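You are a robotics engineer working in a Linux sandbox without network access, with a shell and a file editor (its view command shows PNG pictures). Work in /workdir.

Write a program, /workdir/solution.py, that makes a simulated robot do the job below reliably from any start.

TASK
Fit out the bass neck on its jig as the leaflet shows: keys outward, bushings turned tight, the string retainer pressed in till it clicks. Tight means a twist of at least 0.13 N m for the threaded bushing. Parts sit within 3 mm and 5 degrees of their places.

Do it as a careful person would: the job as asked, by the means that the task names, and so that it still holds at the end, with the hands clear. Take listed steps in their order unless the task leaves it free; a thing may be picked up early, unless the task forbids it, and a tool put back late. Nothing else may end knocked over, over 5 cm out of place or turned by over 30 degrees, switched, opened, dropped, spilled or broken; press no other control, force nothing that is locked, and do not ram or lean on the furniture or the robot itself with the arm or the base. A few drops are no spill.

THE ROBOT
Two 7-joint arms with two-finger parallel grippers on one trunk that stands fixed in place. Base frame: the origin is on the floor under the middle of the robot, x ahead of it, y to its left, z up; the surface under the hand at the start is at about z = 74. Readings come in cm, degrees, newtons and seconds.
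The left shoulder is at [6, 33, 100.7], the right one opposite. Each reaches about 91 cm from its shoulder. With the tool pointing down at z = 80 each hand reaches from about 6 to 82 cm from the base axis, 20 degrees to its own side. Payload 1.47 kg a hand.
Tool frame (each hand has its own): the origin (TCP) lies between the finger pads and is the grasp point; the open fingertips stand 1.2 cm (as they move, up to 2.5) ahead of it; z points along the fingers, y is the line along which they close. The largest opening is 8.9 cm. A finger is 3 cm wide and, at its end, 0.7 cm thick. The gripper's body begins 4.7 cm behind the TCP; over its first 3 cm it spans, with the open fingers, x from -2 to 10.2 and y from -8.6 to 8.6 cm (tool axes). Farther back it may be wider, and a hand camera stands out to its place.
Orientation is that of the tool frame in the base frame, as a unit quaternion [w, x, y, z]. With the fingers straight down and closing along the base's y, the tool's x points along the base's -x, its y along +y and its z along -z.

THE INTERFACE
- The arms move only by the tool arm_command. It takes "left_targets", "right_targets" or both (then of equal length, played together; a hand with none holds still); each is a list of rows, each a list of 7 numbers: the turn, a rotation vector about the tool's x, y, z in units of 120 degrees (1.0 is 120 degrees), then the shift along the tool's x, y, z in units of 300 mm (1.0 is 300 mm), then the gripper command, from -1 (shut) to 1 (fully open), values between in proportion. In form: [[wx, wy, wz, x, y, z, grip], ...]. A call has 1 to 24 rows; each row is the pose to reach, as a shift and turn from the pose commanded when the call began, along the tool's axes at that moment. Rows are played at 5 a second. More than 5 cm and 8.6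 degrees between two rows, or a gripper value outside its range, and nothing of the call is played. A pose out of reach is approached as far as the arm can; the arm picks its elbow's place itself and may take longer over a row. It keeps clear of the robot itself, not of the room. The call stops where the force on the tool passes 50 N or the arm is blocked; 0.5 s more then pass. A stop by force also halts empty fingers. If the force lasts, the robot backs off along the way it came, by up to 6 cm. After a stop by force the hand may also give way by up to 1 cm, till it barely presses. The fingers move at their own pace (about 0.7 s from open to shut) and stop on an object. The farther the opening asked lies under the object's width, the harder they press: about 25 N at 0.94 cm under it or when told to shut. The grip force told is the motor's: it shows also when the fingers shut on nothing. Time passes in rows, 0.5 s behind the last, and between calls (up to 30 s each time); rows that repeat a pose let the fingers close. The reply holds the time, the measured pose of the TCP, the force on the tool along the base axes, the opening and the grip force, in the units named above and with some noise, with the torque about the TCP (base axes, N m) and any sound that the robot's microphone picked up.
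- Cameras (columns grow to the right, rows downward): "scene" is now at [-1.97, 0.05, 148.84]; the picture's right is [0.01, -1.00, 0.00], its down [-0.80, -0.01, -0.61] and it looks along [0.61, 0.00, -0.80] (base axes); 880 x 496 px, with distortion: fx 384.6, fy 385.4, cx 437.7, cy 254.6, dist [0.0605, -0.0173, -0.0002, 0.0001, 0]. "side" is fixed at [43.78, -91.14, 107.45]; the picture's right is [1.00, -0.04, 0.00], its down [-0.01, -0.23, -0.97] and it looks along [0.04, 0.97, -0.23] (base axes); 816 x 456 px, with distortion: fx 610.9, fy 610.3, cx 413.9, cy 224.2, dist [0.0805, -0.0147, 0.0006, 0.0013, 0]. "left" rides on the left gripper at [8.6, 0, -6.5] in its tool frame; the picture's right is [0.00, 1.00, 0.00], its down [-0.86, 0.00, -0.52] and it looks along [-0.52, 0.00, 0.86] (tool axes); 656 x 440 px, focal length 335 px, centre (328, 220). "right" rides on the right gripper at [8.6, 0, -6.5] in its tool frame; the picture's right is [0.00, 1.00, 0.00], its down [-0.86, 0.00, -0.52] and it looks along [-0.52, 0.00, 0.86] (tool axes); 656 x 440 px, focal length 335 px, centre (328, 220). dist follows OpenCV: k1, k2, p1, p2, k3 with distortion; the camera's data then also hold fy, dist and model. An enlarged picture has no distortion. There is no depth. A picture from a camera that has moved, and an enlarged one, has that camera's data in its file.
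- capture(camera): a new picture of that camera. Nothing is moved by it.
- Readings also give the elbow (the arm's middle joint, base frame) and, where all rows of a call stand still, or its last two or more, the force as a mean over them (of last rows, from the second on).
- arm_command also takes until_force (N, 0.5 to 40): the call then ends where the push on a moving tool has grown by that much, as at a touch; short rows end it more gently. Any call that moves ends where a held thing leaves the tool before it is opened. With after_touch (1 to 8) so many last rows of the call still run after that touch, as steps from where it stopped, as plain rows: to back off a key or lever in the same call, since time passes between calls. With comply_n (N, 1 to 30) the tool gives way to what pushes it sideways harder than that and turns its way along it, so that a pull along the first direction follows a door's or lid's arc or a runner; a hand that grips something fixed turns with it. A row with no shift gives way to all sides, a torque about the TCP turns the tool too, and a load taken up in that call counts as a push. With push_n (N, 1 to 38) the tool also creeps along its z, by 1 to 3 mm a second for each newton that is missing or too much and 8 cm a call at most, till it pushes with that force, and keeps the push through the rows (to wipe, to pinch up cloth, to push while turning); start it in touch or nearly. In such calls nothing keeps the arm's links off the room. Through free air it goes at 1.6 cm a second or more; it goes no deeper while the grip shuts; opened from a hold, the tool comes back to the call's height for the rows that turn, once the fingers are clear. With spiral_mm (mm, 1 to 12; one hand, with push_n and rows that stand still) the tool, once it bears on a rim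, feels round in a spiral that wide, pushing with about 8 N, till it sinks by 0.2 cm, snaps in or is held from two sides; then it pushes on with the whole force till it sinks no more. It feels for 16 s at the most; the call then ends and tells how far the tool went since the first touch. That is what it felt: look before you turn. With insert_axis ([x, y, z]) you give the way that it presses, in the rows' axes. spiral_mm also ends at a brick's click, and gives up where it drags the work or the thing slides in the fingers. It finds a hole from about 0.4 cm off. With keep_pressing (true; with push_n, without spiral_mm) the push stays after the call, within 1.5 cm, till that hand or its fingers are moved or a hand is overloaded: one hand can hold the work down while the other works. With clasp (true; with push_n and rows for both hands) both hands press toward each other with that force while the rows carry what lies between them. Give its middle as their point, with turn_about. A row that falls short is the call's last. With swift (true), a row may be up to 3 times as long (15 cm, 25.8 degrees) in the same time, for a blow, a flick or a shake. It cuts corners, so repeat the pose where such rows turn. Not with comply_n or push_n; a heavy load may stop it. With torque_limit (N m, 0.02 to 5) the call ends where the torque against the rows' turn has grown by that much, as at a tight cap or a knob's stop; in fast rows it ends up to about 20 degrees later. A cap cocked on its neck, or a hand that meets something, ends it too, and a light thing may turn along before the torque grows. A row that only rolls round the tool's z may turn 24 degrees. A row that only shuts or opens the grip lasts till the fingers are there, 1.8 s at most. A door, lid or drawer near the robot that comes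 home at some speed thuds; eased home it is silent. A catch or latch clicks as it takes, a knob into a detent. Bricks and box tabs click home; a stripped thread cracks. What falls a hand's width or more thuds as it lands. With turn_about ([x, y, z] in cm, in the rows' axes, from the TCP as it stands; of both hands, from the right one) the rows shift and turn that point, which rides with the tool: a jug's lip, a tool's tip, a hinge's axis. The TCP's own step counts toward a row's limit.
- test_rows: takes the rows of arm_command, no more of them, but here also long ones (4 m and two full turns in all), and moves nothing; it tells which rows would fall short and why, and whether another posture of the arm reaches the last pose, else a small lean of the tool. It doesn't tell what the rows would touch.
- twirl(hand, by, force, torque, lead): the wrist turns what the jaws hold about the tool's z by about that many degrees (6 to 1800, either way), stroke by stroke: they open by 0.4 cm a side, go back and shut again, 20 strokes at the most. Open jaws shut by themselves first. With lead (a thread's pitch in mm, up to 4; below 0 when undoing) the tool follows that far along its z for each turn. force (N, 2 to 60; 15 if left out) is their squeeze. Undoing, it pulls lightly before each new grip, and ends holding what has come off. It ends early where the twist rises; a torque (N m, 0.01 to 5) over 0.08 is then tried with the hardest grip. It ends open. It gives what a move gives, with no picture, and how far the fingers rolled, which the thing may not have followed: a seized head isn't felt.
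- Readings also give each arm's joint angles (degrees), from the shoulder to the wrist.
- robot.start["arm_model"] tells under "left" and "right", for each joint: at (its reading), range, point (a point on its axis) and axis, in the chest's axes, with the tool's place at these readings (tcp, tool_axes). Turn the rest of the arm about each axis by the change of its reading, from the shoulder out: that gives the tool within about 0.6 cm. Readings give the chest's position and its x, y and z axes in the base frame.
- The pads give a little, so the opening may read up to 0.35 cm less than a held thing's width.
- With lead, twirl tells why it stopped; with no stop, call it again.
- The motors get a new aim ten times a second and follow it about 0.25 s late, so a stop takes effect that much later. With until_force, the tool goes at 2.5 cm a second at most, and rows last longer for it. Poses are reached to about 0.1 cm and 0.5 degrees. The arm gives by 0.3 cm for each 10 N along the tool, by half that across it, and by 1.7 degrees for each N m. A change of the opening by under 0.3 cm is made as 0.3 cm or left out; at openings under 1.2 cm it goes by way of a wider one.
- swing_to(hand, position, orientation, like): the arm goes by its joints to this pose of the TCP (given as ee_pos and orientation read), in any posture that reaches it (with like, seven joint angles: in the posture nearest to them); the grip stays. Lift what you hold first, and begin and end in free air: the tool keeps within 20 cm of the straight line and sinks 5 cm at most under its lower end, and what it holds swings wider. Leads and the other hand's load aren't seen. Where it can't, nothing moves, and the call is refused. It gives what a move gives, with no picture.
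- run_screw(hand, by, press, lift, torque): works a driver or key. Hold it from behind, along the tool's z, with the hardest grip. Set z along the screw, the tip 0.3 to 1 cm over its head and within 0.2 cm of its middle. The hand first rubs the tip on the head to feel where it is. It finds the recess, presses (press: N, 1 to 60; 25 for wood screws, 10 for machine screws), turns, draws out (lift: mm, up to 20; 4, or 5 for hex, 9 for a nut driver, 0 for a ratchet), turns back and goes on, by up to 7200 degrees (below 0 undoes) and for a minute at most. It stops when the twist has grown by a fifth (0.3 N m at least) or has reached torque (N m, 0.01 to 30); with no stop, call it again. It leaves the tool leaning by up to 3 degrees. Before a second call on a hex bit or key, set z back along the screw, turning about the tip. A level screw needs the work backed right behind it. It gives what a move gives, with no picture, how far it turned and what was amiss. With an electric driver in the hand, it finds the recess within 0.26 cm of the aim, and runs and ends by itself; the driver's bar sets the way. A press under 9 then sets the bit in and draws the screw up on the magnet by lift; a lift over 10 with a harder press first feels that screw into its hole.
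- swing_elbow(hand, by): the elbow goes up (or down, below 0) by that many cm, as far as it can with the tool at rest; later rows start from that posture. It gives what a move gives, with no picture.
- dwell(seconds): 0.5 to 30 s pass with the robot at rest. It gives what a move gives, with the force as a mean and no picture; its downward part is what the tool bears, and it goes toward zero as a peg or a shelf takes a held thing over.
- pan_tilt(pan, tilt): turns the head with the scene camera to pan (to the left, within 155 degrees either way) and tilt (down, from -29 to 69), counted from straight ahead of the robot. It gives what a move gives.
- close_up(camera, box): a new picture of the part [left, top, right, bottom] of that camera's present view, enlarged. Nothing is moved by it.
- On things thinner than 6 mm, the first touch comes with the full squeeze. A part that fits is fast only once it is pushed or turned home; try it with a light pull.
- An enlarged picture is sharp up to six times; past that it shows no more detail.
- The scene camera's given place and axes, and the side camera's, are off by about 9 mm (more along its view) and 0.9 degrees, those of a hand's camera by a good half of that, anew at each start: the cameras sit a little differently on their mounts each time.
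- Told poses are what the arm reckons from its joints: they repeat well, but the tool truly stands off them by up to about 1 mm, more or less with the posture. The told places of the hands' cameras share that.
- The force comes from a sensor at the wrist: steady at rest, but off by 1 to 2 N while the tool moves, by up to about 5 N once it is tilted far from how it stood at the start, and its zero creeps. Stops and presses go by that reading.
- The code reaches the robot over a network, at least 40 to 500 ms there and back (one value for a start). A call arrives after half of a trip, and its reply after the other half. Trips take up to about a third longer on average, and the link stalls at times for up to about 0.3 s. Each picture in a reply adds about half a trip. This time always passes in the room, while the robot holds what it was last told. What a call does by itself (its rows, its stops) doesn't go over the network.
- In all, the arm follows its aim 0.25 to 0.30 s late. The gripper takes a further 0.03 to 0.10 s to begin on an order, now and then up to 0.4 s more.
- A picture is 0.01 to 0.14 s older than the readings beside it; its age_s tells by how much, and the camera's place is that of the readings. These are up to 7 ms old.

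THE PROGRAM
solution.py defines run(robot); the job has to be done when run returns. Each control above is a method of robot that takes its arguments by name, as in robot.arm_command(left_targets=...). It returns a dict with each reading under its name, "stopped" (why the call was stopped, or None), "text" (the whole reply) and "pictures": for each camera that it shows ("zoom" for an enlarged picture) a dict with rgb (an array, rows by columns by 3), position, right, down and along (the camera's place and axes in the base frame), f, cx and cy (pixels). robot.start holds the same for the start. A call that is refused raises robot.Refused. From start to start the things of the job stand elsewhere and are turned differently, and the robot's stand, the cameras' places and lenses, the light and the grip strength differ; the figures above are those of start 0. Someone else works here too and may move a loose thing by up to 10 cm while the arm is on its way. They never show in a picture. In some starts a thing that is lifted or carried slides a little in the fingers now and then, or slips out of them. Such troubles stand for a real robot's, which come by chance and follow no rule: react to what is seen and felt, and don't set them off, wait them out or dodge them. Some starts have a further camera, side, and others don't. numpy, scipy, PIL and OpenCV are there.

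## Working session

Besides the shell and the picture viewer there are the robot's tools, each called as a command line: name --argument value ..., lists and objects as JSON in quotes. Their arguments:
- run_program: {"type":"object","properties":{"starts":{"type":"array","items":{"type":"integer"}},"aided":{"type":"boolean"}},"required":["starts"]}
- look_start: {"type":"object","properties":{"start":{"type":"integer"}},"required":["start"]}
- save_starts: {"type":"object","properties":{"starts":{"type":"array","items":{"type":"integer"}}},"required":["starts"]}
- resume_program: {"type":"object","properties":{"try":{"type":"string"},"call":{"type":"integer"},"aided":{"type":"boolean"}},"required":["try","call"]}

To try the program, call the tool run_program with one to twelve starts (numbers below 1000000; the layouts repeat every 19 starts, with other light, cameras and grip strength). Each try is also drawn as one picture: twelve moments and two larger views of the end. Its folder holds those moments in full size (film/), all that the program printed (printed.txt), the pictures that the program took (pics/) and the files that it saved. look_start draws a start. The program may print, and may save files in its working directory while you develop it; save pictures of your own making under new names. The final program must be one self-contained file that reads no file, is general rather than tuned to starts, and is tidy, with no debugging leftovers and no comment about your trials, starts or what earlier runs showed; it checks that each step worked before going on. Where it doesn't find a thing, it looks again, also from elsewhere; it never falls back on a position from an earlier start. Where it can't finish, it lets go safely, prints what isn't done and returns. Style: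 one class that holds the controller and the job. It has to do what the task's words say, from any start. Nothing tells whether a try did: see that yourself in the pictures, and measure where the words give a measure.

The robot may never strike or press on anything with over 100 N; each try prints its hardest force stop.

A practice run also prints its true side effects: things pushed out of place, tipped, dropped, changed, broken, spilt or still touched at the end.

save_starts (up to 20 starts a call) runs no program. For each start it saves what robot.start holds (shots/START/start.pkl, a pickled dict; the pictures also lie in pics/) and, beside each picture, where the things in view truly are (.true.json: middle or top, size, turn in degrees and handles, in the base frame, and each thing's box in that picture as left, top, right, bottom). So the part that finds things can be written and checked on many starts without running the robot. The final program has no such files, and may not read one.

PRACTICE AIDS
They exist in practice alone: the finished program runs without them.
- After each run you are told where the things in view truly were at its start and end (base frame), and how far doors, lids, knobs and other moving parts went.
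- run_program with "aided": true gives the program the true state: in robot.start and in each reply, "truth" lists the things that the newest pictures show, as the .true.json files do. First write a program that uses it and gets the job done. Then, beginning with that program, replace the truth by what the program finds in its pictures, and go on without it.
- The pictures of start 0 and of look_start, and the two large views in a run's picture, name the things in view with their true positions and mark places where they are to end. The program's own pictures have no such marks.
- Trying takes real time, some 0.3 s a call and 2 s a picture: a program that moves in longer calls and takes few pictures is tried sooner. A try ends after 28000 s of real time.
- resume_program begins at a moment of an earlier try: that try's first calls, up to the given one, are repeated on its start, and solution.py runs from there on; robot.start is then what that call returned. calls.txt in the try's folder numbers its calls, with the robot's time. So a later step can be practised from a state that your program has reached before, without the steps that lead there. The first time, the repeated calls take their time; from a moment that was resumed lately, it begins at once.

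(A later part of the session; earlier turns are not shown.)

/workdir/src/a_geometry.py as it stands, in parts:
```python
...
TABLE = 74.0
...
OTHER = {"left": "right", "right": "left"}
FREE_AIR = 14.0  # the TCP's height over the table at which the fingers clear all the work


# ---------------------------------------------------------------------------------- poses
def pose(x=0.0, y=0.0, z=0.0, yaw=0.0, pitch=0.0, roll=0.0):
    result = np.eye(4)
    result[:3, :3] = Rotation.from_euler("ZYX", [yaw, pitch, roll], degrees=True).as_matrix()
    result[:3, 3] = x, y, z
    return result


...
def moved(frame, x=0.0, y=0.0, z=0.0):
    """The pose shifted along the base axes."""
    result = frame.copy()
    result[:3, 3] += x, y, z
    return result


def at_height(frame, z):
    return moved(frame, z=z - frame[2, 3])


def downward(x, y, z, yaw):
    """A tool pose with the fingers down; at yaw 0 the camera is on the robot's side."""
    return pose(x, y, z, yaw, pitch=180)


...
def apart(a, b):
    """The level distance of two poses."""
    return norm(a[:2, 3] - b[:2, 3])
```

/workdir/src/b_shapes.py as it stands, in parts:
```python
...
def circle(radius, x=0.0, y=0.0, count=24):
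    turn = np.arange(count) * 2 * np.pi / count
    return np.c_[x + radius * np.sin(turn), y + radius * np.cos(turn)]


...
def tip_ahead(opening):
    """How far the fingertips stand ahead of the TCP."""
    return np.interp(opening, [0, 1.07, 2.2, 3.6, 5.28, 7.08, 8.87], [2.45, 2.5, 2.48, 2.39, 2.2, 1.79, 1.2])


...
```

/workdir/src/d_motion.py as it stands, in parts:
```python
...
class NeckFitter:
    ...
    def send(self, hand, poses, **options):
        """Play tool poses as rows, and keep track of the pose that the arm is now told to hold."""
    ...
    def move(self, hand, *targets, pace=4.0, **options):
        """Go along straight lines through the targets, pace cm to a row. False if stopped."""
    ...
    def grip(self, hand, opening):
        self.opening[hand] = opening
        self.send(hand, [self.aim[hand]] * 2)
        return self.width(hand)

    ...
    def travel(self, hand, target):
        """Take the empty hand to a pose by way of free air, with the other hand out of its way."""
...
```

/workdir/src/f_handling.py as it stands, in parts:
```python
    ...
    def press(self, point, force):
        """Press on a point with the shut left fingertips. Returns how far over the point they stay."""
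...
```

```bash
cd /workdir && cat src/d_motion.py src/e_finding.py
```

```text
# ------------------------------------------------------------------------- controller and job

class NeckFitter:
    """Drives both arms and does the job. A step that cannot be finished raises RuntimeError."""

    def __init__(self, robot):
        self.robot = robot
        self.state = dict(robot.start)
        self.aim = {hand: self.tool(hand) for hand in HANDS}
        self.opening = {hand: 8.88 for hand in HANDS}
        self.mount = {hand: CAMERA_MOUNT for hand in HANDS}
        self.jig = {}
        self.things = []
        self.ruled_out = []
        self.held = {}
        self.fitted = {}

    # ------------------------------------------------------------------------- readings

    def call(self, control, **arguments):
        try:
            reply = getattr(self.robot, control)(**arguments)
        except self.robot.Refused as refusal:
            raise RuntimeError(f"{control} was refused: {refusal}") from refusal
        self.state.update(reply)
        return reply

    def tool(self, hand):
        w, x, y, z = self.state[hand + "_orientation"]
        return step([*self.state[hand + "_ee_pos"], *Rotation.from_quat([x, y, z, w]).as_rotvec(degrees=True)])

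    def width(self, hand):
        return self.state[hand + "_width"]

    def force(self, hand):
        return np.array(self.state[hand + "_contact_force"])

    # ----------------------------------------------------------------------- kinematics

    def forward(self, hand, joints):
        """The tool's pose at these joint angles, and a point and the axis of each joint."""
        model = self.robot.start["arm_model"][hand]
        frame = np.eye(4)
        frame[:3] = np.c_[np.transpose(self.state["chest axes"]), self.state["chest position"]]
        points, axes = [], []
        for point, axis, turn in zip(model["point"], np.array(model["axis"]), joints - model["at"]):
            points.append(apply(frame, point))
            axes.append(frame[:3, :3] @ axis)
            joint = step([0, 0, 0, *axis / norm(axis) * turn])
            frame = frame @ moved(joint, *(point - apply(joint, point)))
        tool = np.eye(4)
        tool[:3] = np.c_[np.transpose(model["tool_axes"]), model["tcp"]]
        return frame @ tool, np.array(points), np.array(axes)

    def posture(self, hand, target):
        """The elbow-up joint angles for a tool pose, or None where it is out of reach."""
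        x, y, _ = apply(target, [0, 0, -25]) - [6, 33 * SIDE[hand], 0]
        bearing = -SIDE[hand] * np.degrees(np.arctan2(y, x))
        bend = np.interp(np.hypot(x, y), [15, 70], [160, 50])
        roll = wrap(SIDE[hand] * yaw_of(target) + bearing + 180)
        joints = np.array([bearing, 100 - 0.75 * bend, 0, bend, 0, 60, roll])
        for _ in range(40):
            tool, points, axes = self.forward(hand, joints)
            miss = between(tool, target)
            miss = np.r_[tool[:3, :3] @ miss[:3], 20 * tool[:3, :3] @ np.radians(miss[3:])]
            if norm(miss) < 0.05:
                joints[6] = wrap(joints[6])
                limits = np.array(self.robot.start["arm_model"][hand]["range"])
                inside = (joints > limits[:, 0] + 8).all() and (joints < limits[:, 1] - 6).all()
                return joints if inside and joints[3] > 36 else None
            jacobian = np.r_[np.cross(axes, tool[:3, 3] - points).T, 20 * axes.T]
            jacobian[:, 2] = 0
            change = np.degrees(jacobian.T @ np.linalg.solve(jacobian @ jacobian.T + 0.5 * np.eye(6), miss))
            joints += change * min(1, 20 / np.abs(change).max())
        return None

    def first_reachable(self, hand, options):
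        """The first of the poses that the hand reaches with its elbow in free air."""
        for target in options:
            joints = self.posture(hand, target)
            if joints is not None and joints[1] > -55 and joints[3] < 160:
                return target
        raise RuntimeError(f"the {hand} hand cannot reach {options[0][:3, 3].round()}")

    # --------------------------------------------------------------------------- motion

    def send(self, hand, poses, **options):
        """Play tool poses as rows, and keep track of the pose that the arm is now told to hold."""
        grip = float(np.clip(self.opening[hand] / 4.44 - 1, -1, 1))
        rows = [between(self.aim[hand], target) for target in poses]
        rows = [[*map(float, row[3:] / 120), *map(float, row[:3] / 30), grip] for row in rows]
        reply = self.call("arm_command", **{hand + "_targets": rows}, **options)
        reached = poses[-1]
        if reply["stopped"]:
            legs = zip([self.aim[hand], *poses], poses)
            reached = min((a @ step(share * between(a, b)) for a, b in legs for share in np.linspace(0, 1, 21)),
                          key=lambda each: norm(between(each, self.tool(hand)) * [1, 1, 1, 0.1, 0.1, 0.1]))
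        miss = between(reached, self.tool(hand))
        astray = norm(miss[:3]) > 0.15 or norm(miss[3:]) > 1
        self.aim[hand] = reached @ step(miss * (1 if astray else 0.25))
        return reply

    def move(self, hand, *targets, pace=4.0, **options):
        """Go along straight lines through the targets, pace cm to a row. False if stopped."""
        poses, start = [], self.aim[hand]
        for target in targets:
            change = between(start, target)
            count = int(np.ceil(max(norm(change[:3]) / pace, norm(change[3:]) / 8, 1e-3)))
            poses += [start @ step(change * (i + 1) / count) for i in range(count)]
            start = target
        poses.append(poses[-1])
        for first in range(0, len(poses), 24):
            if self.send(hand, poses[first:first + 24], **options)["stopped"]:
                return False
        return True

    def grip(self, hand, opening):
        self.opening[hand] = opening
        self.send(hand, [self.aim[hand]] * 2)
        return self.width(hand)

    def swing(self, hand, target):
        """Take the empty hand to a pose in free air, in the elbow-up posture."""
        joints = self.posture(hand, target)
        if joints is None:
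            raise RuntimeError(f"the {hand} hand cannot reach {target[:3, 3].round()}")
        x, y, z, w = Rotation.from_matrix(target[:3, :3]).as_quat()
        self.call("swing_to", hand=hand, position=target[:3, 3].tolist(),
                  orientation=[float(v) for v in (w, x, y, z)], like=joints.tolist())
        self.aim[hand] = self.tool(hand)

    def rise(self, hand):
        """Draw the hand straight up into free air."""
        if self.aim[hand][2, 3] < TABLE + FREE_AIR - 1.5:
            self.move(hand, at_height(self.aim[hand], TABLE + FREE_AIR))

    def travel(self, hand, target):
        """Take the empty hand to a pose by way of free air, with the other hand out of its way."""
        self.park(OTHER[hand])
        self.rise(hand)
        low = target[2, 3] < TABLE + FREE_AIR - 1.5
        self.swing(hand, at_height(target, TABLE + FREE_AIR) if low else target)
        if low and not self.move(hand, target):
            raise RuntimeError(f"the {hand} hand met something on its way down")

    def park(self, hand):
        rest = downward(32, 45 * SIDE[hand], TABLE + 28, 120 * SIDE[hand])
        if norm(between(self.tool(hand), rest)[:3]) > 1:
            self.rise(hand)
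            self.swing(hand, rest)

    # -------------------------------------------------------------------------- pictures

    def look(self, hand, point=None, span=None):
        """A picture from a hand camera, enlarged round a point so that it is span cm high."""
        if point is None:
            picture = self.call("capture", camera=hand)["pictures"][hand]
        else:
            x, y, depth = apply(inv(self.tool(hand) @ self.mount[hand]), point)
            half = np.array([328, 220]) * np.clip(335 * span / depth / 440, 1 / 6, 1)
            middle = np.clip([328 + 335 * x / depth, 220 + 335 * y / depth], half, [656, 440] - half)
            box = [int(round(v)) for v in (*middle - half, *middle + half)]
            picture = self.call("close_up", camera=hand, box=box)["pictures"]["zoom"]
        axes = Rotation.from_matrix(np.c_[picture["right"], picture["down"], picture["along"]]).as_matrix()
        tool = self.tool(hand)
        tool[:3, :3] = axes @ CAMERA_MOUNT[:3, :3].T
        return SimpleNamespace(
            hand=hand, tool=tool, camera=tool @ self.mount[hand], rgb=picture["rgb"], f=picture["f"],
            centre=np.array([picture["cx"], picture["cy"]]) - 0.5,
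            soft=cv2.GaussianBlur(np.sqrt(picture["rgb"].astype(np.float32)), (0, 0), 0.9),
            fingers=[box_planes(*box) for box in hand_boxes(self.width(hand))[:-1]])

    def look_down(self, hand, x, y, span=None):
        """A picture straight down: enlarged round the place, or a wide one with the fingers to one side."""
        height, aside = (25, 0) if span else (36, 5)
        options = [pose(x, y, TABLE + height, yaw * SIDE[hand] + 90, roll=180 + tilt) @ pose(y=aside) @ inv(CAMERA_MOUNT)
                   for tilt in (0, 15) for yaw in (180, 135, 90, 45, 0)]
        self.travel(hand, self.first_reachable(hand, options))
        return self.look(hand, *([(x, y, TABLE + 1), span] if span else []))

    def look_at(self, hand, point, yaw, height, span, aside=0.0):
        """An enlarged picture of a point, with the fingers pointing down from a height above it."""
        options = [downward(*point, yaw + turn) @ pose(pitch=lean) @ pose(0.6 * height - 4.7, aside, -height)
                   for lean in (0, 15, -15) for turn in (0, 40, -40, 80, -80)]
        self.travel(hand, self.first_reachable(hand, options))
        return self.look(hand, point, span)

    # --------------------------------------------------------------------------- finding

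    def find_jig(self):
        """Find the jig, then calibrate each hand's camera on the end of it that lies nearer."""
        for x, y in ((58, 17), (44, 17), (72, 17), (58, -5), (58, 35)):
            view = self.look_down("left", x, y)
            found = match([view], "jig", pose(z=TABLE), (x - 18, y - 25), (x + 18, y + 25), range(-111, -68, 3), 1)
            if found and found[0][1] > 0.6:
                break
        else:
            raise RuntimeError("the jig was not found")
        jig = refine([view], "jig", found[0][0])[0]
        for hand, along in (("left", 0), ("right", CRADLE)):
            point, side = apply(jig, [along, 0, PLATE_TOP]), SIDE[hand]
            views = [self.look_at(hand, point, yaw * side, height, 13, aside * side)
                     for yaw, height, aside in ((200, 18, 8), (200, 13, -8), (110, 13, 0), (20, 13, 8), (20, 20, -8))]
            self.mount[hand], jig, support = calibrate(views, jig, along)
            if support < 0.5:
                raise RuntimeError(f"the {hand} camera could not be calibrated")
            self.jig[hand] = jig
        self.fitted["jig"] = SimpleNamespace(kind="jig", pose=self.jig["left"], fixed=True)
        self.things = [self.fitted["jig"]]

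    def on_jig(self, along, across):
        return apply(self.jig["left"], [along, across, 0])[:2]

    def loose(self, kind):
        return [thing for thing in self.things if thing.kind == kind and not thing.fixed]

    def missing(self, kind):
        return LOOSE[kind][0] - sum(thing.kind == kind for thing in self.things)

    def survey(self):
        """Find every loose thing afresh, looking from further places while any is missing."""
        rounds = ([("left", -12, -9), ("left", -3, 11), ("left", 13, -9), ("right", 37, -9), ("right", 33, 11)],
                  [("right", 44, 0), ("right", 24, -4), ("left", 2, -14), ("left", -20, 4), ("left", 14, 8)])
        corners = apply(self.jig["left"], WORK_AREA)[:, :2]
        views = []
        for places in rounds:
            views += [self.look_down(hand, *self.on_jig(along, across)) for hand, along, across in places]
            self.things = [thing for thing in self.things if thing.fixed]
            for kind in LOOSE:
                self.spot(views, kind, corners.min(axis=0), corners.max(axis=0))
            if not any(self.missing(kind) for kind in LOOSE if kind != "board"):
                return

    def spot(self, views, kind, low, high):
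        """Add the missing things of a kind that the views show."""
        for frame, score in candidates(views, kind, low, high, 25) if self.missing(kind) else []:
            taken = any(covers(thing, frame[:3, 3], 0.3) for thing in self.things if thing.kind != "board")
            known_false = any(kind == other and apart(frame, place) < 1 for other, place in self.ruled_out)
            if self.missing(kind) and score > LOOSE[kind][1] and not taken and not known_false:
                self.things.append(SimpleNamespace(kind=kind, pose=frame, fixed=False))

    def screens(self, *left_out):
        """The known things that may hide an edge, for the fitting functions."""
        return [(thing.pose, SHAPES[thing.kind].planes, 0.08) for thing in self.things
                if not any(thing is each for each in left_out)]

    def inspect(self, hand, thing):
        """Look at a small part from straight above and correct its pose. Returns the view."""
        kind, place, others = thing.kind, thing.pose[:2, 3], self.screens(thing)
        view = self.look_down(hand, *place, SPANS[kind] + 2)

        def best_fit(starts, reach):
            return max((refine([view], kind, start, (1, 1, 0, 0, 0, 20), reach, others) for start in starts),
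                       key=lambda fit: fit[1])

        frame, support = best_fit([thing.pose, *(each for each, _ in candidates([view], kind, place - 2, place + 2, 1))], 0.3)
        if support < 0.8:
            frame, support = best_fit([frame, *(pose(*place + shift, TABLE, yaw) @ resting for resting in LOOSE[kind][3]
                                                for yaw in range(0, 360, 30) for shift in circle(0.5, count=4))], 0.5)
        if support < 0.45:
            self.ruled_out.append((kind, thing.pose))
            raise RuntimeError(f"the {kind} is not where it was seen")
        thing.pose = frame
        return view
```

```bash
cd /workdir && cat src/f_handling.py src/g_job.py
```

```text
    # -------------------------------------------------------------------------- planning

    def obstacles(self, *left_out):
        """Points on all known things, and on a fence round the work area that stands for the rest."""
        (left, near, _), (right, far, _) = WORK_AREA
        rails = [np.linspace(a, b, 60) for z in (3, 6, 9) for a, b in (
            ((left - 5, near, z), (left - 5, far, z)), ((right + 5, near, z), (right + 5, far, z)),
            ((left, far + z / 2, z), (right, far + z / 2, z)))]
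        return np.vstack([apply(self.jig["left"], np.vstack(rails)),
                          *(points_of(thing) for thing in self.things if not any(thing is each for each in left_out))])

    def wrist_roll(self, hand, tool):
        """The last joint's angle at a pose; None unless the hand also reaches the free air above it."""
        postures = [self.posture(hand, target) for target in (tool, at_height(tool, TABLE + FREE_AIR))]
        if all(joints is not None and abs(joints[6]) < 150 for joints in postures):
            return postures[0][6]
        return None

    def choose_grasp(self, hands, thing, goals, exact=True, frame=None):
        """The best grasp with which a hand can take the thing and bring it to one of the goals.

        The thing lies at the frame if one is given. The grasp names its hand and its goal; it is
        None where there is no way.
        """
        frame = thing.pose if frame is None else frame
        obstacles = self.obstacles(thing)
        options = [grasp for grasp in grasps(thing.kind, frame) if grasp.exact or not exact]
        for grasp in options:
            near = obstacles[norm(obstacles[:, :2] - grasp.tool[:2, 3], axis=1) < 14]
            grasp.room = clearance(grasp.tool, grasp.opening, near)
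            grasp.cost += 4 * max(0, 0.6 - grasp.room)
        for grasp in sorted((each for each in options if each.room > 0.08), key=lambda each: each.cost):
            for hand in hands:
                first = self.wrist_roll(hand, grasp.tool)
                if first is None:
                    continue
                ends = [(goal, goal @ inv(frame) @ grasp.tool) for goal in goals or [frame]]
                ends = [(goal, self.wrist_roll(hand, tool)) for goal, tool in ends
                        if exact or clearance(tool, grasp.opening, obstacles) > 0.08]
                ends = [(goal, abs(roll - first) + abs(roll)) for goal, roll in ends if roll is not None]
                if ends:
                    grasp.hand, grasp.goal = hand, min(ends, key=lambda end: end[1])[0]
                    return grasp
        return None

    def free_places(self, thing):
        """Groups of poses on the open bench, between the hands, where the thing could rest; the best first."""
        obstacles = KDTree(np.r_[self.obstacles(thing), seated_heads(self.jig["left"])][:, :2])
        places = [self.on_jig(along, across) for along in range(0, 30, 2) for across in (-15, -13, -11, -9, 9, 11)]
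        needed = 7 if thing.kind == "head" else 4.5
        places.sort(key=lambda place: abs(place[1] - 2) / 30 + place[0] / 60 - min(obstacles.query(place)[0], needed))
        restings = [moved(LOOSE[thing.kind][3][0], z=TABLE), moved(thing.pose, *-thing.pose[:3, 3] * [1, 1, 0])]
        return [[pose(*place, 0, turn) @ resting for turn in range(0, 360, 45)]
                for resting in restings for place in places[:6:2]]

    # -------------------------------------------------------------------------- handling

    def take(self, thing, grasp, views):
        """Check the thing's pose from over the grasp, grip it and lift it clear."""
        hand, hold, others = grasp.hand, inv(thing.pose) @ grasp.tool, self.screens(thing)
        self.opening[hand] = grasp.opening
        self.travel(hand, moved(grasp.tool, z=4))
        view = self.look(hand, apply(grasp.tool, [0, 0, 2]), SPANS[thing.kind])
        frame, _ = refine([*views, view], thing.kind, thing.pose, reach=0.25, others=others)
        thing.pose, support = refine([view], thing.kind, frame, reach=0.1, others=others)
        if support < 0.45:
            raise RuntimeError(f"the {thing.kind} has moved")
        if not self.move(hand, thing.pose @ hold, until_force=5):
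            raise RuntimeError(f"the fingers met something over the {thing.kind}")
        self.grip(hand, 0)
        self.held[hand] = SimpleNamespace(thing=thing, width=grasp.width, pose=inv(hold), origin=thing.pose)
        self.check_hold(hand)
        shift, start = way_out(points_of(thing), self.obstacles(thing)), self.aim[hand]
        sideways = [moved(start, z=0.15), moved(start, *shift, 0.15)] if shift.any() else []
        self.move(hand, *sideways, moved(start, *shift, 1.2), pace=1)
        self.check_hold(hand)

    def check_hold(self, hand):
        held = self.held[hand]
        if not -0.3 < self.width(hand) - held.width < 0.25:
            raise RuntimeError(f"the {held.thing.kind} is not properly in the fingers")

    def sight_held(self, hand):
        """Measure how the held thing sits in the fingers. Returns the view."""
        self.check_hold(hand)
        held = self.held[hand]
        kind = held.thing.kind
        view = self.look(hand, apply(self.tool(hand), [1, 0, 2.5]), SPANS[kind])
        expected, pads = view.tool @ held.pose, view.tool @ pose(z=2)
        frame, support = refine([view], kind, expected, (0.1, 0.1, 0, 0, 0, 2), 0.15, axes=pads)
        slipped = refine([view], kind, expected, (0.4, 0.1, 0.4, 1, 8, 8), 0.4, axes=pads)
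        if slipped[1] > support + 0.08:
            frame, support = slipped
        if support < 0.3:
            raise RuntimeError(f"the {kind} has slipped in the fingers")
        held.pose, held.thing.pose = inv(view.tool) @ frame, frame
        return view

    def carry(self, hand, goal):
        """Bring the held thing to a pose, just high enough to clear what lies on the way."""
        held, start = self.held[hand], self.aim[hand]
        target = goal @ inv(held.pose)
        joints, now = self.posture(hand, target), self.state[hand + "_joint angles"]
        if joints is None:
            raise RuntimeError(f"the {hand} hand cannot bring the {held.thing.kind} to its place")
        turn = SIDE[hand] * (joints[6] - now[6] - joints[0] + now[0])
        turn += wrap(yaw_of(target) - yaw_of(start) - turn)
        shift, lean = target[:3, 3] - start[:3, 3], between(start, pose(yaw=-turn) @ target)[3:]
        count = int(np.ceil(max(norm(shift) / 2.5, (abs(turn) + norm(lean)) / 7, 1)))
        path = []
        for share in np.arange(count + 1) / count:
            frame = pose(yaw=share * turn) @ start @ step([0, 0, 0, *share * lean])
            path.append(moved(frame, *(start[:3, 3] + share * shift - frame[:3, 3])))
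        load = np.r_[apply(held.pose, SHAPES[held.thing.kind].points), box_corners(hand_boxes(held.width))]
        obstacles = self.obstacles(held.thing)
        lifts = [headroom(apply(frame, load), obstacles) for frame in path]
        lifts = [max(lift - 1.5 * max(0, abs(i - k) - 1) for k, lift in enumerate(lifts)) for i in range(len(path))]
        if not self.move(hand, *(moved(frame, z=lift) for frame, lift in zip(path, lifts)), target, pace=3):
            raise RuntimeError(f"the {held.thing.kind} met something on its way")
        self.check_hold(hand)

    def lower(self, hand, goal, start, force=4):
        """Lower the held thing from a height over its goal till it touches. Returns its height then."""
        held = self.held[hand]
        target = goal @ inv(held.pose)
        self.move(hand, moved(target, z=start), pace=1.5)
        self.move(hand, moved(target, z=-0.4), pace=0.25, until_force=force)
        self.check_hold(hand)
        return (self.tool(hand) @ held.pose)[2, 3] - goal[2, 3]

    def release(self, hand, spare=1.0):
        """Open the fingers a little. Returns the thing."""
        held = self.held.pop(hand)
        held.thing.pose = self.tool(hand) @ held.pose
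        self.grip(hand, self.width(hand) + spare)
        return held.thing

    def put_down(self, hand, place):
        self.carry(hand, moved(place, z=1.2))
        self.lower(hand, place, 0.6)
        self.release(hand)
        self.rise(hand)

    def insert(self, hand, base, seat, rim, entered, force=4):
        """Put the held thing into its seat on a base, trying round about while it lands on the rim.

        Rim and entered are the thing's heights over the seat when it lies on the rim and when it is
        surely in. Returns the seated pose.
        """
        for offset in [(0, 0), (0, 0), *circle(0.05, count=6), *circle(0.1, count=8)]:
            view = self.sight_held(hand)
            goal = refine([view], base.kind, base.pose, (0.1, 0.1, 0, 0, 0, 0.2), 0.15, self.screens(base))[0] @ seat
            if self.lower(hand, moved(goal, *offset), rim + 0.3, force) < entered:
                return goal
        raise RuntimeError(f"the {self.held[hand].thing.kind} did not go in")

    def press(self, point, force):
        """Press on a point with the shut left fingertips. Returns how far over the point they stay."""
        tool = downward(*point, 180) @ pose(z=-tip_ahead(0))
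        if apart(self.aim["left"], tool) > 3:
            self.travel("left", at_height(tool, TABLE + FREE_AIR))
        self.move("left", at_height(self.aim["left"], max(self.aim["left"][2, 3], tool[2, 3] + 2.5)))
        self.grip("left", 0)
        self.move("left", moved(tool, z=2.5), moved(tool, z=1.2))
        self.move("left", moved(tool, z=-0.3 - force / 25), pace=0.12, until_force=force)
        height = self.tool("left")[2, 3] - tool[2, 3] + max(0, self.force("left")[2]) * 0.03
        self.move("left", moved(tool, z=3))
        return height

    def move_into_the_open(self, thing, hand, goals):
        """Set a thing down, with either hand, where the given hand can take it on to one of the goals."""
        def plan(hands):
            for group in self.free_places(thing):
                places = [place for place in group if self.choose_grasp([hand], thing, goals, frame=place)]
                grasp = places and self.choose_grasp(hands, thing, places, exact=False)
                if grasp:
                    return grasp
            raise RuntimeError(f"neither hand can get at the {thing.kind}")

        helper = plan(HANDS).hand
        view = self.inspect(helper, thing)
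        grasp = plan([helper])
        self.take(thing, grasp, [view])
        self.sight_held(helper)
        self.put_down(helper, grasp.goal)

    def fetch(self, hand, thing, goals):
        """Have a hand take a loose part that it can bring to one of the goals. Returns that goal."""
        for _ in range(3):
            if thing.kind == "retainer" or self.choose_grasp([hand], thing, goals):
                view = self.inspect(hand, thing)
                grasp = self.choose_grasp([hand], thing, goals)
                if grasp:
                    self.take(thing, grasp, [view])
                    return grasp.goal
            self.move_into_the_open(thing, hand, goals)
        raise RuntimeError(f"the {hand} hand cannot get at the {thing.kind}")

    def hand_over(self):
        """Pass the retainer from the right hand, which has its pin, to the left hand."""
        held = self.held["right"]
        thing, turn = held.thing, angle(-held.pose[:3, 2], [0, 0, 1])
        place = np.clip(self.jig["left"][0, 3] - 10, 45, 56), 0, TABLE + 10 + turn / 15
        giving = downward(*place, 90) @ pose(pitch=-turn / 2) @ pose(*-held.pose[:3, 3])
        self.rise("right")
        self.swing("right", giving)
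        self.check_hold("right")
        thing.pose = self.tool("right") @ held.pose

        def taking():
            return moved(giving, *thing.pose[:3, 3] - giving[:3, 3]) @ pose(0, 0, 0, 180, -turn) @ pose(z=-2.35)

        self.grip("left", 3.4)
        self.swing("left", taking() @ pose(0, 3, -7))
        views = [self.look("left", thing.pose[:3, 3], 5)]
        self.move("left", taking() @ pose(z=-2.5))
        views.append(self.look("left", thing.pose[:3, 3], 5))
        fingers = [(self.tool("right"), [box_planes(*box) for box in hand_boxes(held.width)], 0.08)]
        thing.pose, support = refine(views, "retainer", thing.pose, (0.3, 0.3, 0.3, 4, 4, 4), 0.4, fingers)
        self.move("left", taking(), until_force=4)
        self.grip("left", 0)
        self.held["left"] = SimpleNamespace(thing=thing, width=1.6, pose=inv(self.tool("left")) @ thing.pose, origin=None)
        self.check_hold("left")
        self.release("right", 2)
        self.move("right", self.aim["right"] @ pose(z=-6))
        self.park("right")

    # --------------------------------------------------------------------------- the job

    def nearest(self, kind, goal):
        if not self.loose(kind):
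            raise RuntimeError(f"no {kind} was found")
        return min(self.loose(kind), key=lambda each: apart(each.pose, goal))

    def fit_head(self, x, y):
        """Put a machine head into a pocket, its key pointing away from the jig's middle line."""
        jig, seat = self.fitted["jig"], head_seat(x, y)
        goal = jig.pose @ seat
        head = self.nearest("head", goal @ pose(y=-3))
        space = KDTree(apply(goal, SHAPES["head"].points)[:, :2])
        for thing in self.things:
            if not thing.fixed and thing is not head and thing.kind not in ("neck", "board"):
                if space.query(points_of(thing)[:, :2])[0].min() < 1:
                    self.move_into_the_open(thing, "right" if thing.kind == "retainer" else "left", [])
        self.fetch("left", head, [goal])
        self.carry("left", moved(goal, z=1.4))
        self.insert("left", jig, seat, PLATE_TOP - POCKET_FLOOR, 0.3)
        self.release("left").pose = goal
        return head

    def fit_neck(self):
        """Lower the neck over the posts, with its heel in the cradle."""
        seat = pose(z=NECK_SEAT)
        neck = self.nearest("neck", seat)
        grasp = self.choose_grasp(HANDS, neck, [self.jig["left"] @ seat])
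        if grasp is None:
            raise RuntimeError("neither hand can get at the neck")
        hand = grasp.hand
        goal = self.jig[hand] @ seat
        self.take(neck, grasp, [])
        self.sight_held(hand)
        if abs(wrap(yaw_of(neck.pose) - yaw_of(goal))) > 25:
            pivot = apply(goal, [NECK_BALANCE, -5, 4.5])
            for frame in (neck.pose, goal):
                self.carry(hand, moved(frame, *pivot - apply(frame, [NECK_BALANCE, 0, 0])))
        self.carry(hand, moved(goal, z=4.5))
        self.sight_held(hand)
        self.lower(hand, goal, 4.2)
        self.release(hand).pose = self.jig["left"] @ seat
        self.rise(hand)
        self.opening["left"] = 8.88
        self.grip("left", 8.88)
        views = [self.look_at("left", apply(neck.pose, [0, 0, HEADSTOCK_TOP]), yaw, 13, 14) for yaw in (90, 180)]
        refine(views, "neck", neck.pose, (0.3, 0.3, 0.3, 2, 2, 1), others=self.screens(neck))
        print("neck height", self.press(apply(neck.pose, [0, 0, HEADSTOCK_TOP]), 10))
        return neck

    def fit_bushing(self, x, y):
        """Put a bushing over a post and turn it tight."""
        neck, seat = self.fitted["neck"], pose(x, y, HEADSTOCK_TOP - BARREL)
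        bushing = self.nearest("bushing", neck.pose)
        goal = self.fetch("left", bushing, [neck.pose @ seat @ pose(yaw=turn) for turn in range(0, 360, 60)])
        rim = POST_TOP - BODY_TOP - seat[2, 3]
        self.carry("left", moved(goal, z=rim + 0.9))
        goal = self.insert("left", neck, inv(neck.pose) @ goal, rim, 1.5, 8)
        self.release("left")
        self.move("left", downward(*apply(goal, [0, 0, 1.6]), yaw_of(self.aim["left"])) @ pose(z=-tip_ahead(1.7)))
        view = self.look("left", goal[:3, 3], 6)
        refine([view], "bushing", moved(goal, z=0.57), (0.05, 0.05, 0.5, 0, 0, 5), 0.3, self.screens(bushing))
        for _ in range(4):
            reply = self.call("twirl", hand="left", by=1800, force=15, torque=0.19, lead=0.9)
            if reply["stopped"]:
                break
        self.aim["left"], self.opening["left"] = self.tool("left"), self.width("left")
        view = self.look("left", goal[:3, 3], 6)
        goal = pose(*goal[:3, 3], yaw_of(view.tool) + 30)
        bushing.pose, _ = refine([view], "bushing", goal, (0.05, 0.05, 0.5, 0, 0, 5), 0.3, self.screens(bushing))
        return bushing

    def fit_nut(self):
        """Put the nut into its slot and press it down."""
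        neck = self.fitted["neck"]
        nut = self.nearest("nut", neck.pose)
        goal = self.fetch("left", nut, [neck.pose @ pose(NUT_SLOT, 0, SLOT_FLOOR, turn) for turn in (0, 180)])
        self.carry("left", moved(goal, z=1.6))
        goal = self.insert("left", neck, inv(neck.pose) @ goal, FRETBOARD_TOP - SLOT_FLOOR, 0.35)
        self.release("left").pose = goal
        print("nut height", self.press(apply(goal, [0, 0, 1.2]), 10))
        return nut

    def fit_retainer(self):
        """Start the retainer's pin in the small hole and press it home."""
        neck = self.fitted["neck"]
        retainer = self.nearest("retainer", neck.pose)
        self.fetch("right", retainer, [])
        self.hand_over()
        self.sight_held("left")
        held = self.held["left"]
        place = apply(neck.pose, [RETAINER_HOLE, 0, HEADSTOCK_TOP + 0.7])
        goal = pose(*place, yaw_of(downward(0, 0, 0, 180) @ held.pose))
        self.swing("left", at_height(goal @ inv(held.pose), TABLE + FREE_AIR))
        self.move("left", moved(goal, z=1.7) @ inv(held.pose))
        view = self.sight_held("left")
        goal = refine([view], "neck", neck.pose, (0.1, 0.1, 0, 0, 0, 0.2), 0.15, self.screens(neck))[0] @ inv(neck.pose) @ goal
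        print("height", self.lower("left", goal, 1.2))
        self.sight_held("left")
        print("height", self.lower("left", goal, 1.2, 10))
        self.sight_held("left")
        self.release("left", 0.6)
        self.look("left", place, 5)
        print("retainer height", self.press(place + [0, 0, 0.4], 32))
        self.look("left", place, 5)
        return retainer

    def let_go(self):
        """Put down whatever the hands still hold, and raise them."""
        for hand in HANDS:
            held = self.held.get(hand)
            if held and self.width(hand) > 0.2:
                self.put_down(hand, held.origin)
            self.held.pop(hand, None)
            self.grip(hand, max(self.width(hand), 1) + 1)
            self.rise(hand)

    def attempt(self, name, step, *arguments):
        """Do a step; after trouble, let go, look round afresh and try again."""
        for _ in range(4):
            try:
                self.fitted[name] = step(*arguments)
                self.fitted[name].fixed = True
                return
            except RuntimeError as trouble:
                print(f"{name}: {trouble}")
                self.let_go()
                self.survey()
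        raise RuntimeError(name)

    def work(self):
        self.find_jig()
        self.survey()
        for number, place in enumerate(POSTS, 1):
            self.attempt(f"head {number}", self.fit_head, *place)
        self.attempt("neck", self.fit_neck)
        for number, place in enumerate(POSTS, 1):
            self.attempt(f"bushing {number}", self.fit_bushing, *place)
        self.attempt("nut", self.fit_nut)
        self.attempt("retainer", self.fit_retainer)


def run(robot):
    NeckFitter(robot).work()
```

```bash
cd /workdir && cat dev/log.py dev/x1.py lg dev/ov.py
```

```text
# ---- dev hooks
import pickle, time, os, traceback
np.set_printoptions(precision=2, suppress=True, linewidth=200)
DEV = SimpleNamespace(n=0, pic=0, f=None, truth={})
_call, _refine, _look = NeckFitter.call, refine, NeckFitter.look
def call(self, control, **a):
    DEV.f = self; DEV.n += 1
    r = _call(self, control, **a)
    for t in r.get('truth', []): DEV.truth[(t['name'], tuple(t['centre']))] = t
    if control in ('capture', 'close_up'): return r
    h = a.get('hand') or ('left' if 'left_targets' in a else 'right')
    T = self.tool(h)
    o = {k: v for k, v in a.items() if k not in ('left_targets', 'right_targets', 'hand', 'position', 'orientation', 'like')}
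    import sys
    who = '<'.join(sys._getframe(i).f_code.co_name for i in (2, 3, 4) if sys._getframe(i - 1).f_code.co_name != 'run' and sys._getframe(i).f_code.co_name not in ('send','w')) if True else ''
    print('#%d %.0fs %s %s %s n=%d' % (DEV.n, r['time'], who, control[:5], h[0], len(a.get(h + '_targets', []))), o or '', T[:3, 3], 'yaw %.1f tilt %.1f w %.2f' % (yaw_of(T), angle(T[:3, 2], [0, 0, -1]), r[h + '_width']), 'F', r[h + '_contact_force'],
          'q', np.round(r[h + '_joint angles']).astype(int).tolist(), 'M', r[h + '_wrist_torque'], (r['stopped'] or '').replace('the force on the tool changed by as much as was asked','TOUCH').split('; the commanded pose')[0])
    extra = [l for l in r['text'].split('\n') if not l.startswith(('time', 'left_', 'right_', 'chest', 'head pan', 'truth')) and len(l) < 500 and l.strip() and l.strip() != str(r['stopped']).strip()]
    ks = [k for k in r if not k.startswith(('left_', 'right_', 'left joints', 'right joints', 'stopped in')) and k not in ('time', 'stopped', 'text', 'pictures', 'truth', 'chest position', 'chest axes', 'head pan, tilt')]
    if ks: print('    ', {k: r[k] for k in ks})
    return r
def look(self, hand, point=None, span=None):
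    v = _look(self, hand, point, span); DEV.pic += 1; v.n = DEV.n
    d = dict(vars(v)); del d['soft']; pickle.dump(d, open('v%03d.pkl' % DEV.n, 'wb'))
    return v
def refine(views, kind, frame, spread=ON_TABLE, reach=0.3, others=(), axes=None):
    T, s = _refine(views, kind, frame, spread, reach, others, axes)
    import sys
    d = between(frame, T) if axes is None else np.r_[(inv(axes) @ T)[:3, 3] - (inv(axes) @ frame)[:3, 3], axes[:3, :3].T @ frame[:3, :3] @ between(frame, T)[3:]]
    print('   fit', sys._getframe(1).f_code.co_name, kind, [v.n for v in views], 'sup %.2f' % s, T[:3, 3], 'yaw %.1f' % yaw_of(T), 'd', d)
    pickle.dump(dict(kind=kind, frame=frame, T=T, spread=spread, reach=reach, others=others, axes=axes, views=[v.n for v in views]), open('f%03d_%s_%d.pkl' % (DEV.n, kind, len([f for f in os.listdir('.') if f.startswith('f%03d_' % DEV.n)])), 'wb'))
    return T, s
NeckFitter.call, NeckFitter.look = call, look
def dump(f):
    pickle.dump(dict(mount=f.mount, jig=f.jig, things=f.things, held=f.held, opening=f.opening, fitted=f.fitted), open('state%03d.pkl' % DEV.n, 'wb'))
def wrapm(name):
    fn = getattr(NeckFitter, name, None)
    if fn is None: return
    def w(self, *a, **k):
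        dump(self); print('==', name, a, 'call', DEV.n)
        out = fn(self, *a, **k)
        if name == 'survey': print('   things', [(t.kind, t.pose[:2, 3].round(1).tolist(), round(yaw_of(t.pose))) for t in self.things if not t.fixed])
        if name == 'find_jig': print('   jig', [(J[:2, 3], round(float(yaw_of(J)), 2), between(CAMERA_MOUNT, self.mount[h])) for h, J in self.jig.items()])
        return out
    setattr(NeckFitter, name, w)
for _n in ('find_jig', 'survey', 'fit_head', 'fit_neck', 'fit_bushing', 'fit_nut', 'fit_retainer'): wrapm(_n)
_run = run
def run(robot):
    import sys, io
    real = sys.stdout; sys.stdout = open('log.txt', 'w', buffering=1); t = time.time()
    try: (globals().get('dev_run') or _run)(robot)
    except Exception: traceback.print_exc(file=sys.stdout)
    finally: sys.stdout.close(); sys.stdout = real
    L = open('log.txt').read().split('\n')
    print('real %.0fs' % (time.time() - t), '|'.join(l[:150] for l in L if l and not l.startswith(('#', '  ', '==')))[-600:])
def restore(robot, path):
    f = NeckFitter(robot); s = pickle.load(open(path, 'rb')); vars(f).update(s); DEV.n = int(path[-7:-4]); return f

def dev_run(robot):
    f = restore(robot, '/workdir/runs/008_start0/state133.pkl')
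    f.fitted = {t.kind: t for t in f.things if t.fixed}
    f.fitted['neck'].pose = f.jig['left'] @ pose(z=NECK_SEAT)
    f.attempt('retainer', f.fit_retainer)
    f.attempt('nut', f.fit_nut)
#!/bin/sh
# lg RUN[:start] [from-pattern] : compact log
R=$(echo $1 | cut -d: -f1); S=$(echo $1: | cut -d: -f2); [ -z "$S" ] && S='*'
cat /workdir/runs/$(printf %03d $R)_start$S/log.txt | sed -n "/${2:-.}/,\$p" | grep -v "swing<travel\|swing<park\|<rise\|genexpr\|move<travel" | sed 's/ arm_c//; s/ q \[.*\] M \[[^]]*\]//; s/stopped in row \([0-9]*\) ([a-z]* hand): /r\1 /; s/until_force/uf/; s/  */ /g; s/-0\. /0 /g; s/ 0\. / 0 /g' | cut -c1-${3:-200}
# ov.py rundir out cols w item...   item = fit file prefix (f045_head_0) or view (v045)
from data import *
R=sys.argv[1]; R=R if '/' in R else glob.glob('/workdir/runs/%03d_start%s'%(int(R.split(':')[0]),R.split(':')[1] if ':' in R else '*'))[0]
ims=[]
for it in sys.argv[4:]:
    for f in sorted(glob.glob(R+'/'+it+'*.pkl')):
        d=pickle.load(open(f,'rb'))
        if it[0]=='v': im=d['rgb'].copy()
        else:
            v=mk(pickle.load(open(R+'/v%03d.pkl'%d['views'][-1],'rb'))); im=draw(v,d['kind'],d['T'],others=d['others'])
        cv2.putText(im,f.split('/')[-1][:-4],(4,16),0,.55,(255,255,0)); ims.append(im)
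tile(ims,'/tmp/a.png',int(sys.argv[2]),int(sys.argv[3]))
```

```bash
cd /workdir && python3 - <<'EOF'
import re
p='src/f_handling.py'; s=open(p).read()
a=s.index('    def press(self'); b=s.index('    def move_into_the_open')
s=s[:a]+'''    def press(self, point, force, stir=0.0):
        """Press on a point with the shut left fingertips, rubbing round it if stir is given.

        Returns how far over the point they stay.
        """
        tool = downward(*point, 180) @ pose(z=-tip_ahead(0))
        if apart(self.aim["left"], tool) > 3:
            self.travel("left", at_height(tool, TABLE + FREE_AIR))
        self.move("left", at_height(self.aim["left"], max(self.aim["left"][2, 3], tool[2, 3] + 2.5)))
        self.grip("left", 0)
        self.move("left", moved(tool, z=2.5), moved(tool, z=1.0))
        depths = np.linspace(1.0, -0.1 - GIVE * force, 23)
        self.send("left", [moved(tool, z=depth) for depth in depths], until_force=force)
        if stir:
            start = self.aim["left"]
            self.move("left", *(moved(start, *shift) for r in (stir / 2, stir) for shift in circle(r, count=10)), start)
        height = self.tool("left")[2, 3] - tool[2, 3]
        self.move("left", moved(tool, z=3))
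        return height

'''+s[b:]
open(p,'w').write(s)
p='src/a_geometry.py'; s=open(p).read()
s=s.replace('''all the work
''','''all the work
GIVE = 0.03  # how far the arm gives along the tool for each newton
''')
open(p,'w').write(s)
p='dev/log.py'; s=open(p).read()
s=s.replace("'stopped in'))","'stopped in', 'stops so far'))")
open(p,'w').write(s)
EOF
./lg 13 "press" 220 | tail -40
```

```text
#205 336s move<lower l n=2 [42.28 3.06 77.79] yaw 135.0 tilt 0.1 w 0.61 F [0.0, 0.3, 0.0] 
 {'stops so far': '1, the hardest at 57 N'}
#206 337s move<lower l n=5 {'uf': 4} [42.35 2.98 77.23] yaw 135.0 tilt 0.1 w 0.61 F [-0.1, 0.7, 0.2] r4 TOUCH
 {'stops so far': '1, the hardest at 57 N'}
#207 338s grip<release l n=2 [42.25 2.99 77.24] yaw 135.0 tilt 0.1 w 1.59 F [-0.4, 0.5, 0.1] 
 {'stops so far': '1, the hardest at 57 N'}
 {'stops so far': '1, the hardest at 57 N'}
 {'stops so far': '1, the hardest at 57 N'}
 {'stops so far': '1, the hardest at 57 N'}
 {'stops so far': '1, the hardest at 57 N'}
 fit take nut [210, 213] sup 0.98 [43.37 1.93 74. ] yaw 45.2 d [ 0.01 0 0. 0 0 0.12]
 fit take nut [213] sup 0.96 [43.38 1.95 74. ] yaw 45.1 d [ 0.01 0.01 0 0 0 -0.08]
#214 350s move<take l n=2 {'uf': 5} [43.35 1.93 77.21] yaw 135.3 tilt 0.1 w 1.88 F [-0.2, 0.5, -0.2] 
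 {'stops so far': '1, the hardest at 57 N'}
#215 351s grip<take l n=2 [43.34 1.93 77.2 ] yaw 135.3 tilt 0.1 w 0.61 F [-0.2, 0.7, 0.1] 
 {'stops so far': '1, the hardest at 57 N'}
#216 352s move<take l n=3 [43.39 1.92 78.4 ] yaw 135.3 tilt 0.1 w 0.61 F [-0.2, 0.5, -0.5] 
 {'stops so far': '1, the hardest at 57 N'}
#217 355s move<carry l n=10 [56.26 8.83 82.85] yaw -179.8 tilt 0.2 w 0.61 F [-0.3, 0.5, 0.0] 
 {'stops so far': '1, the hardest at 57 N'}
 fit sight_held nut [218] sup 0.96 [56.23 8.81 79.62] yaw 90.9 d [-0.03 0.01 0 0 0 -0.6 ]
 fit sight_held nut [218] sup 0.93 [56.31 8.81 79.71] yaw 90.6 d [ 0.04 0.01 -0.09 -0.16 -0.14 -0.28]
 fit insert neck [218] sup 0.84 [56.34 16. 76.6 ] yaw -89.7 d [0. 0.06 0 0. 0 0.21]
#219 356s move<lower l n=2 [56.43 8.81 82.21] yaw 179.7 tilt 0.2 w 0.61 F [0.0, 0.6, -0.1] 
 {'stops so far': '1, the hardest at 57 N'}
#220 358s move<lower l n=7 {'uf': 4} [56.46 8.76 81.3 ] yaw 179.7 tilt 0.2 w 0.61 F [0.1, 0.4, 0.4] r6 TOUCH
 {'stops so far': '1, the hardest at 57 N'}
#221 360s grip<release l n=2 [56.46 8.75 81.3 ] yaw 179.7 tilt 0.2 w 1.59 F [-0.1, 0.1, 0.0] 
 {'stops so far': '1, the hardest at 57 N'}
#222 361s move<press l n=2 [56.45 8.8 84.2 ] yaw 179.7 tilt 0.2 w 1.59 F [0.1, 0.1, -0.4] 
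 {'stops so far': '1, the hardest at 57 N'}
#223 362s grip<press l n=2 [56.43 8.81 84.25] yaw 179.7 tilt 0.2 w 0.00 F [0.0, 0.2, -0.3] 
 {'stops so far': '1, the hardest at 57 N'}
#224 363s move<press l n=3 [56.35 8.8 82.9 ] yaw -180.0 tilt 0.2 w 0.00 F [0.0, 0.3, -0.3] 
 {'stops so far': '1, the hardest at 57 N'}
#225 367s move<press l n=17 {'uf': 10} [56.49 8.75 81.72] yaw -180.0 tilt 0.2 w 0.00 F [-0.5, 0.7, 0.6] r17 TOUCH
 {'stops so far': '1, the hardest at 57 N'}
#226 368s move<press l n=2 [56.52 8.73 84.74] yaw -180.0 tilt 0.3 w 0.00 F [0.1, 0.4, -0.3] 
 {'stops so far': '1, the hardest at 57 N'}
nut height 0.007999999999994883
```

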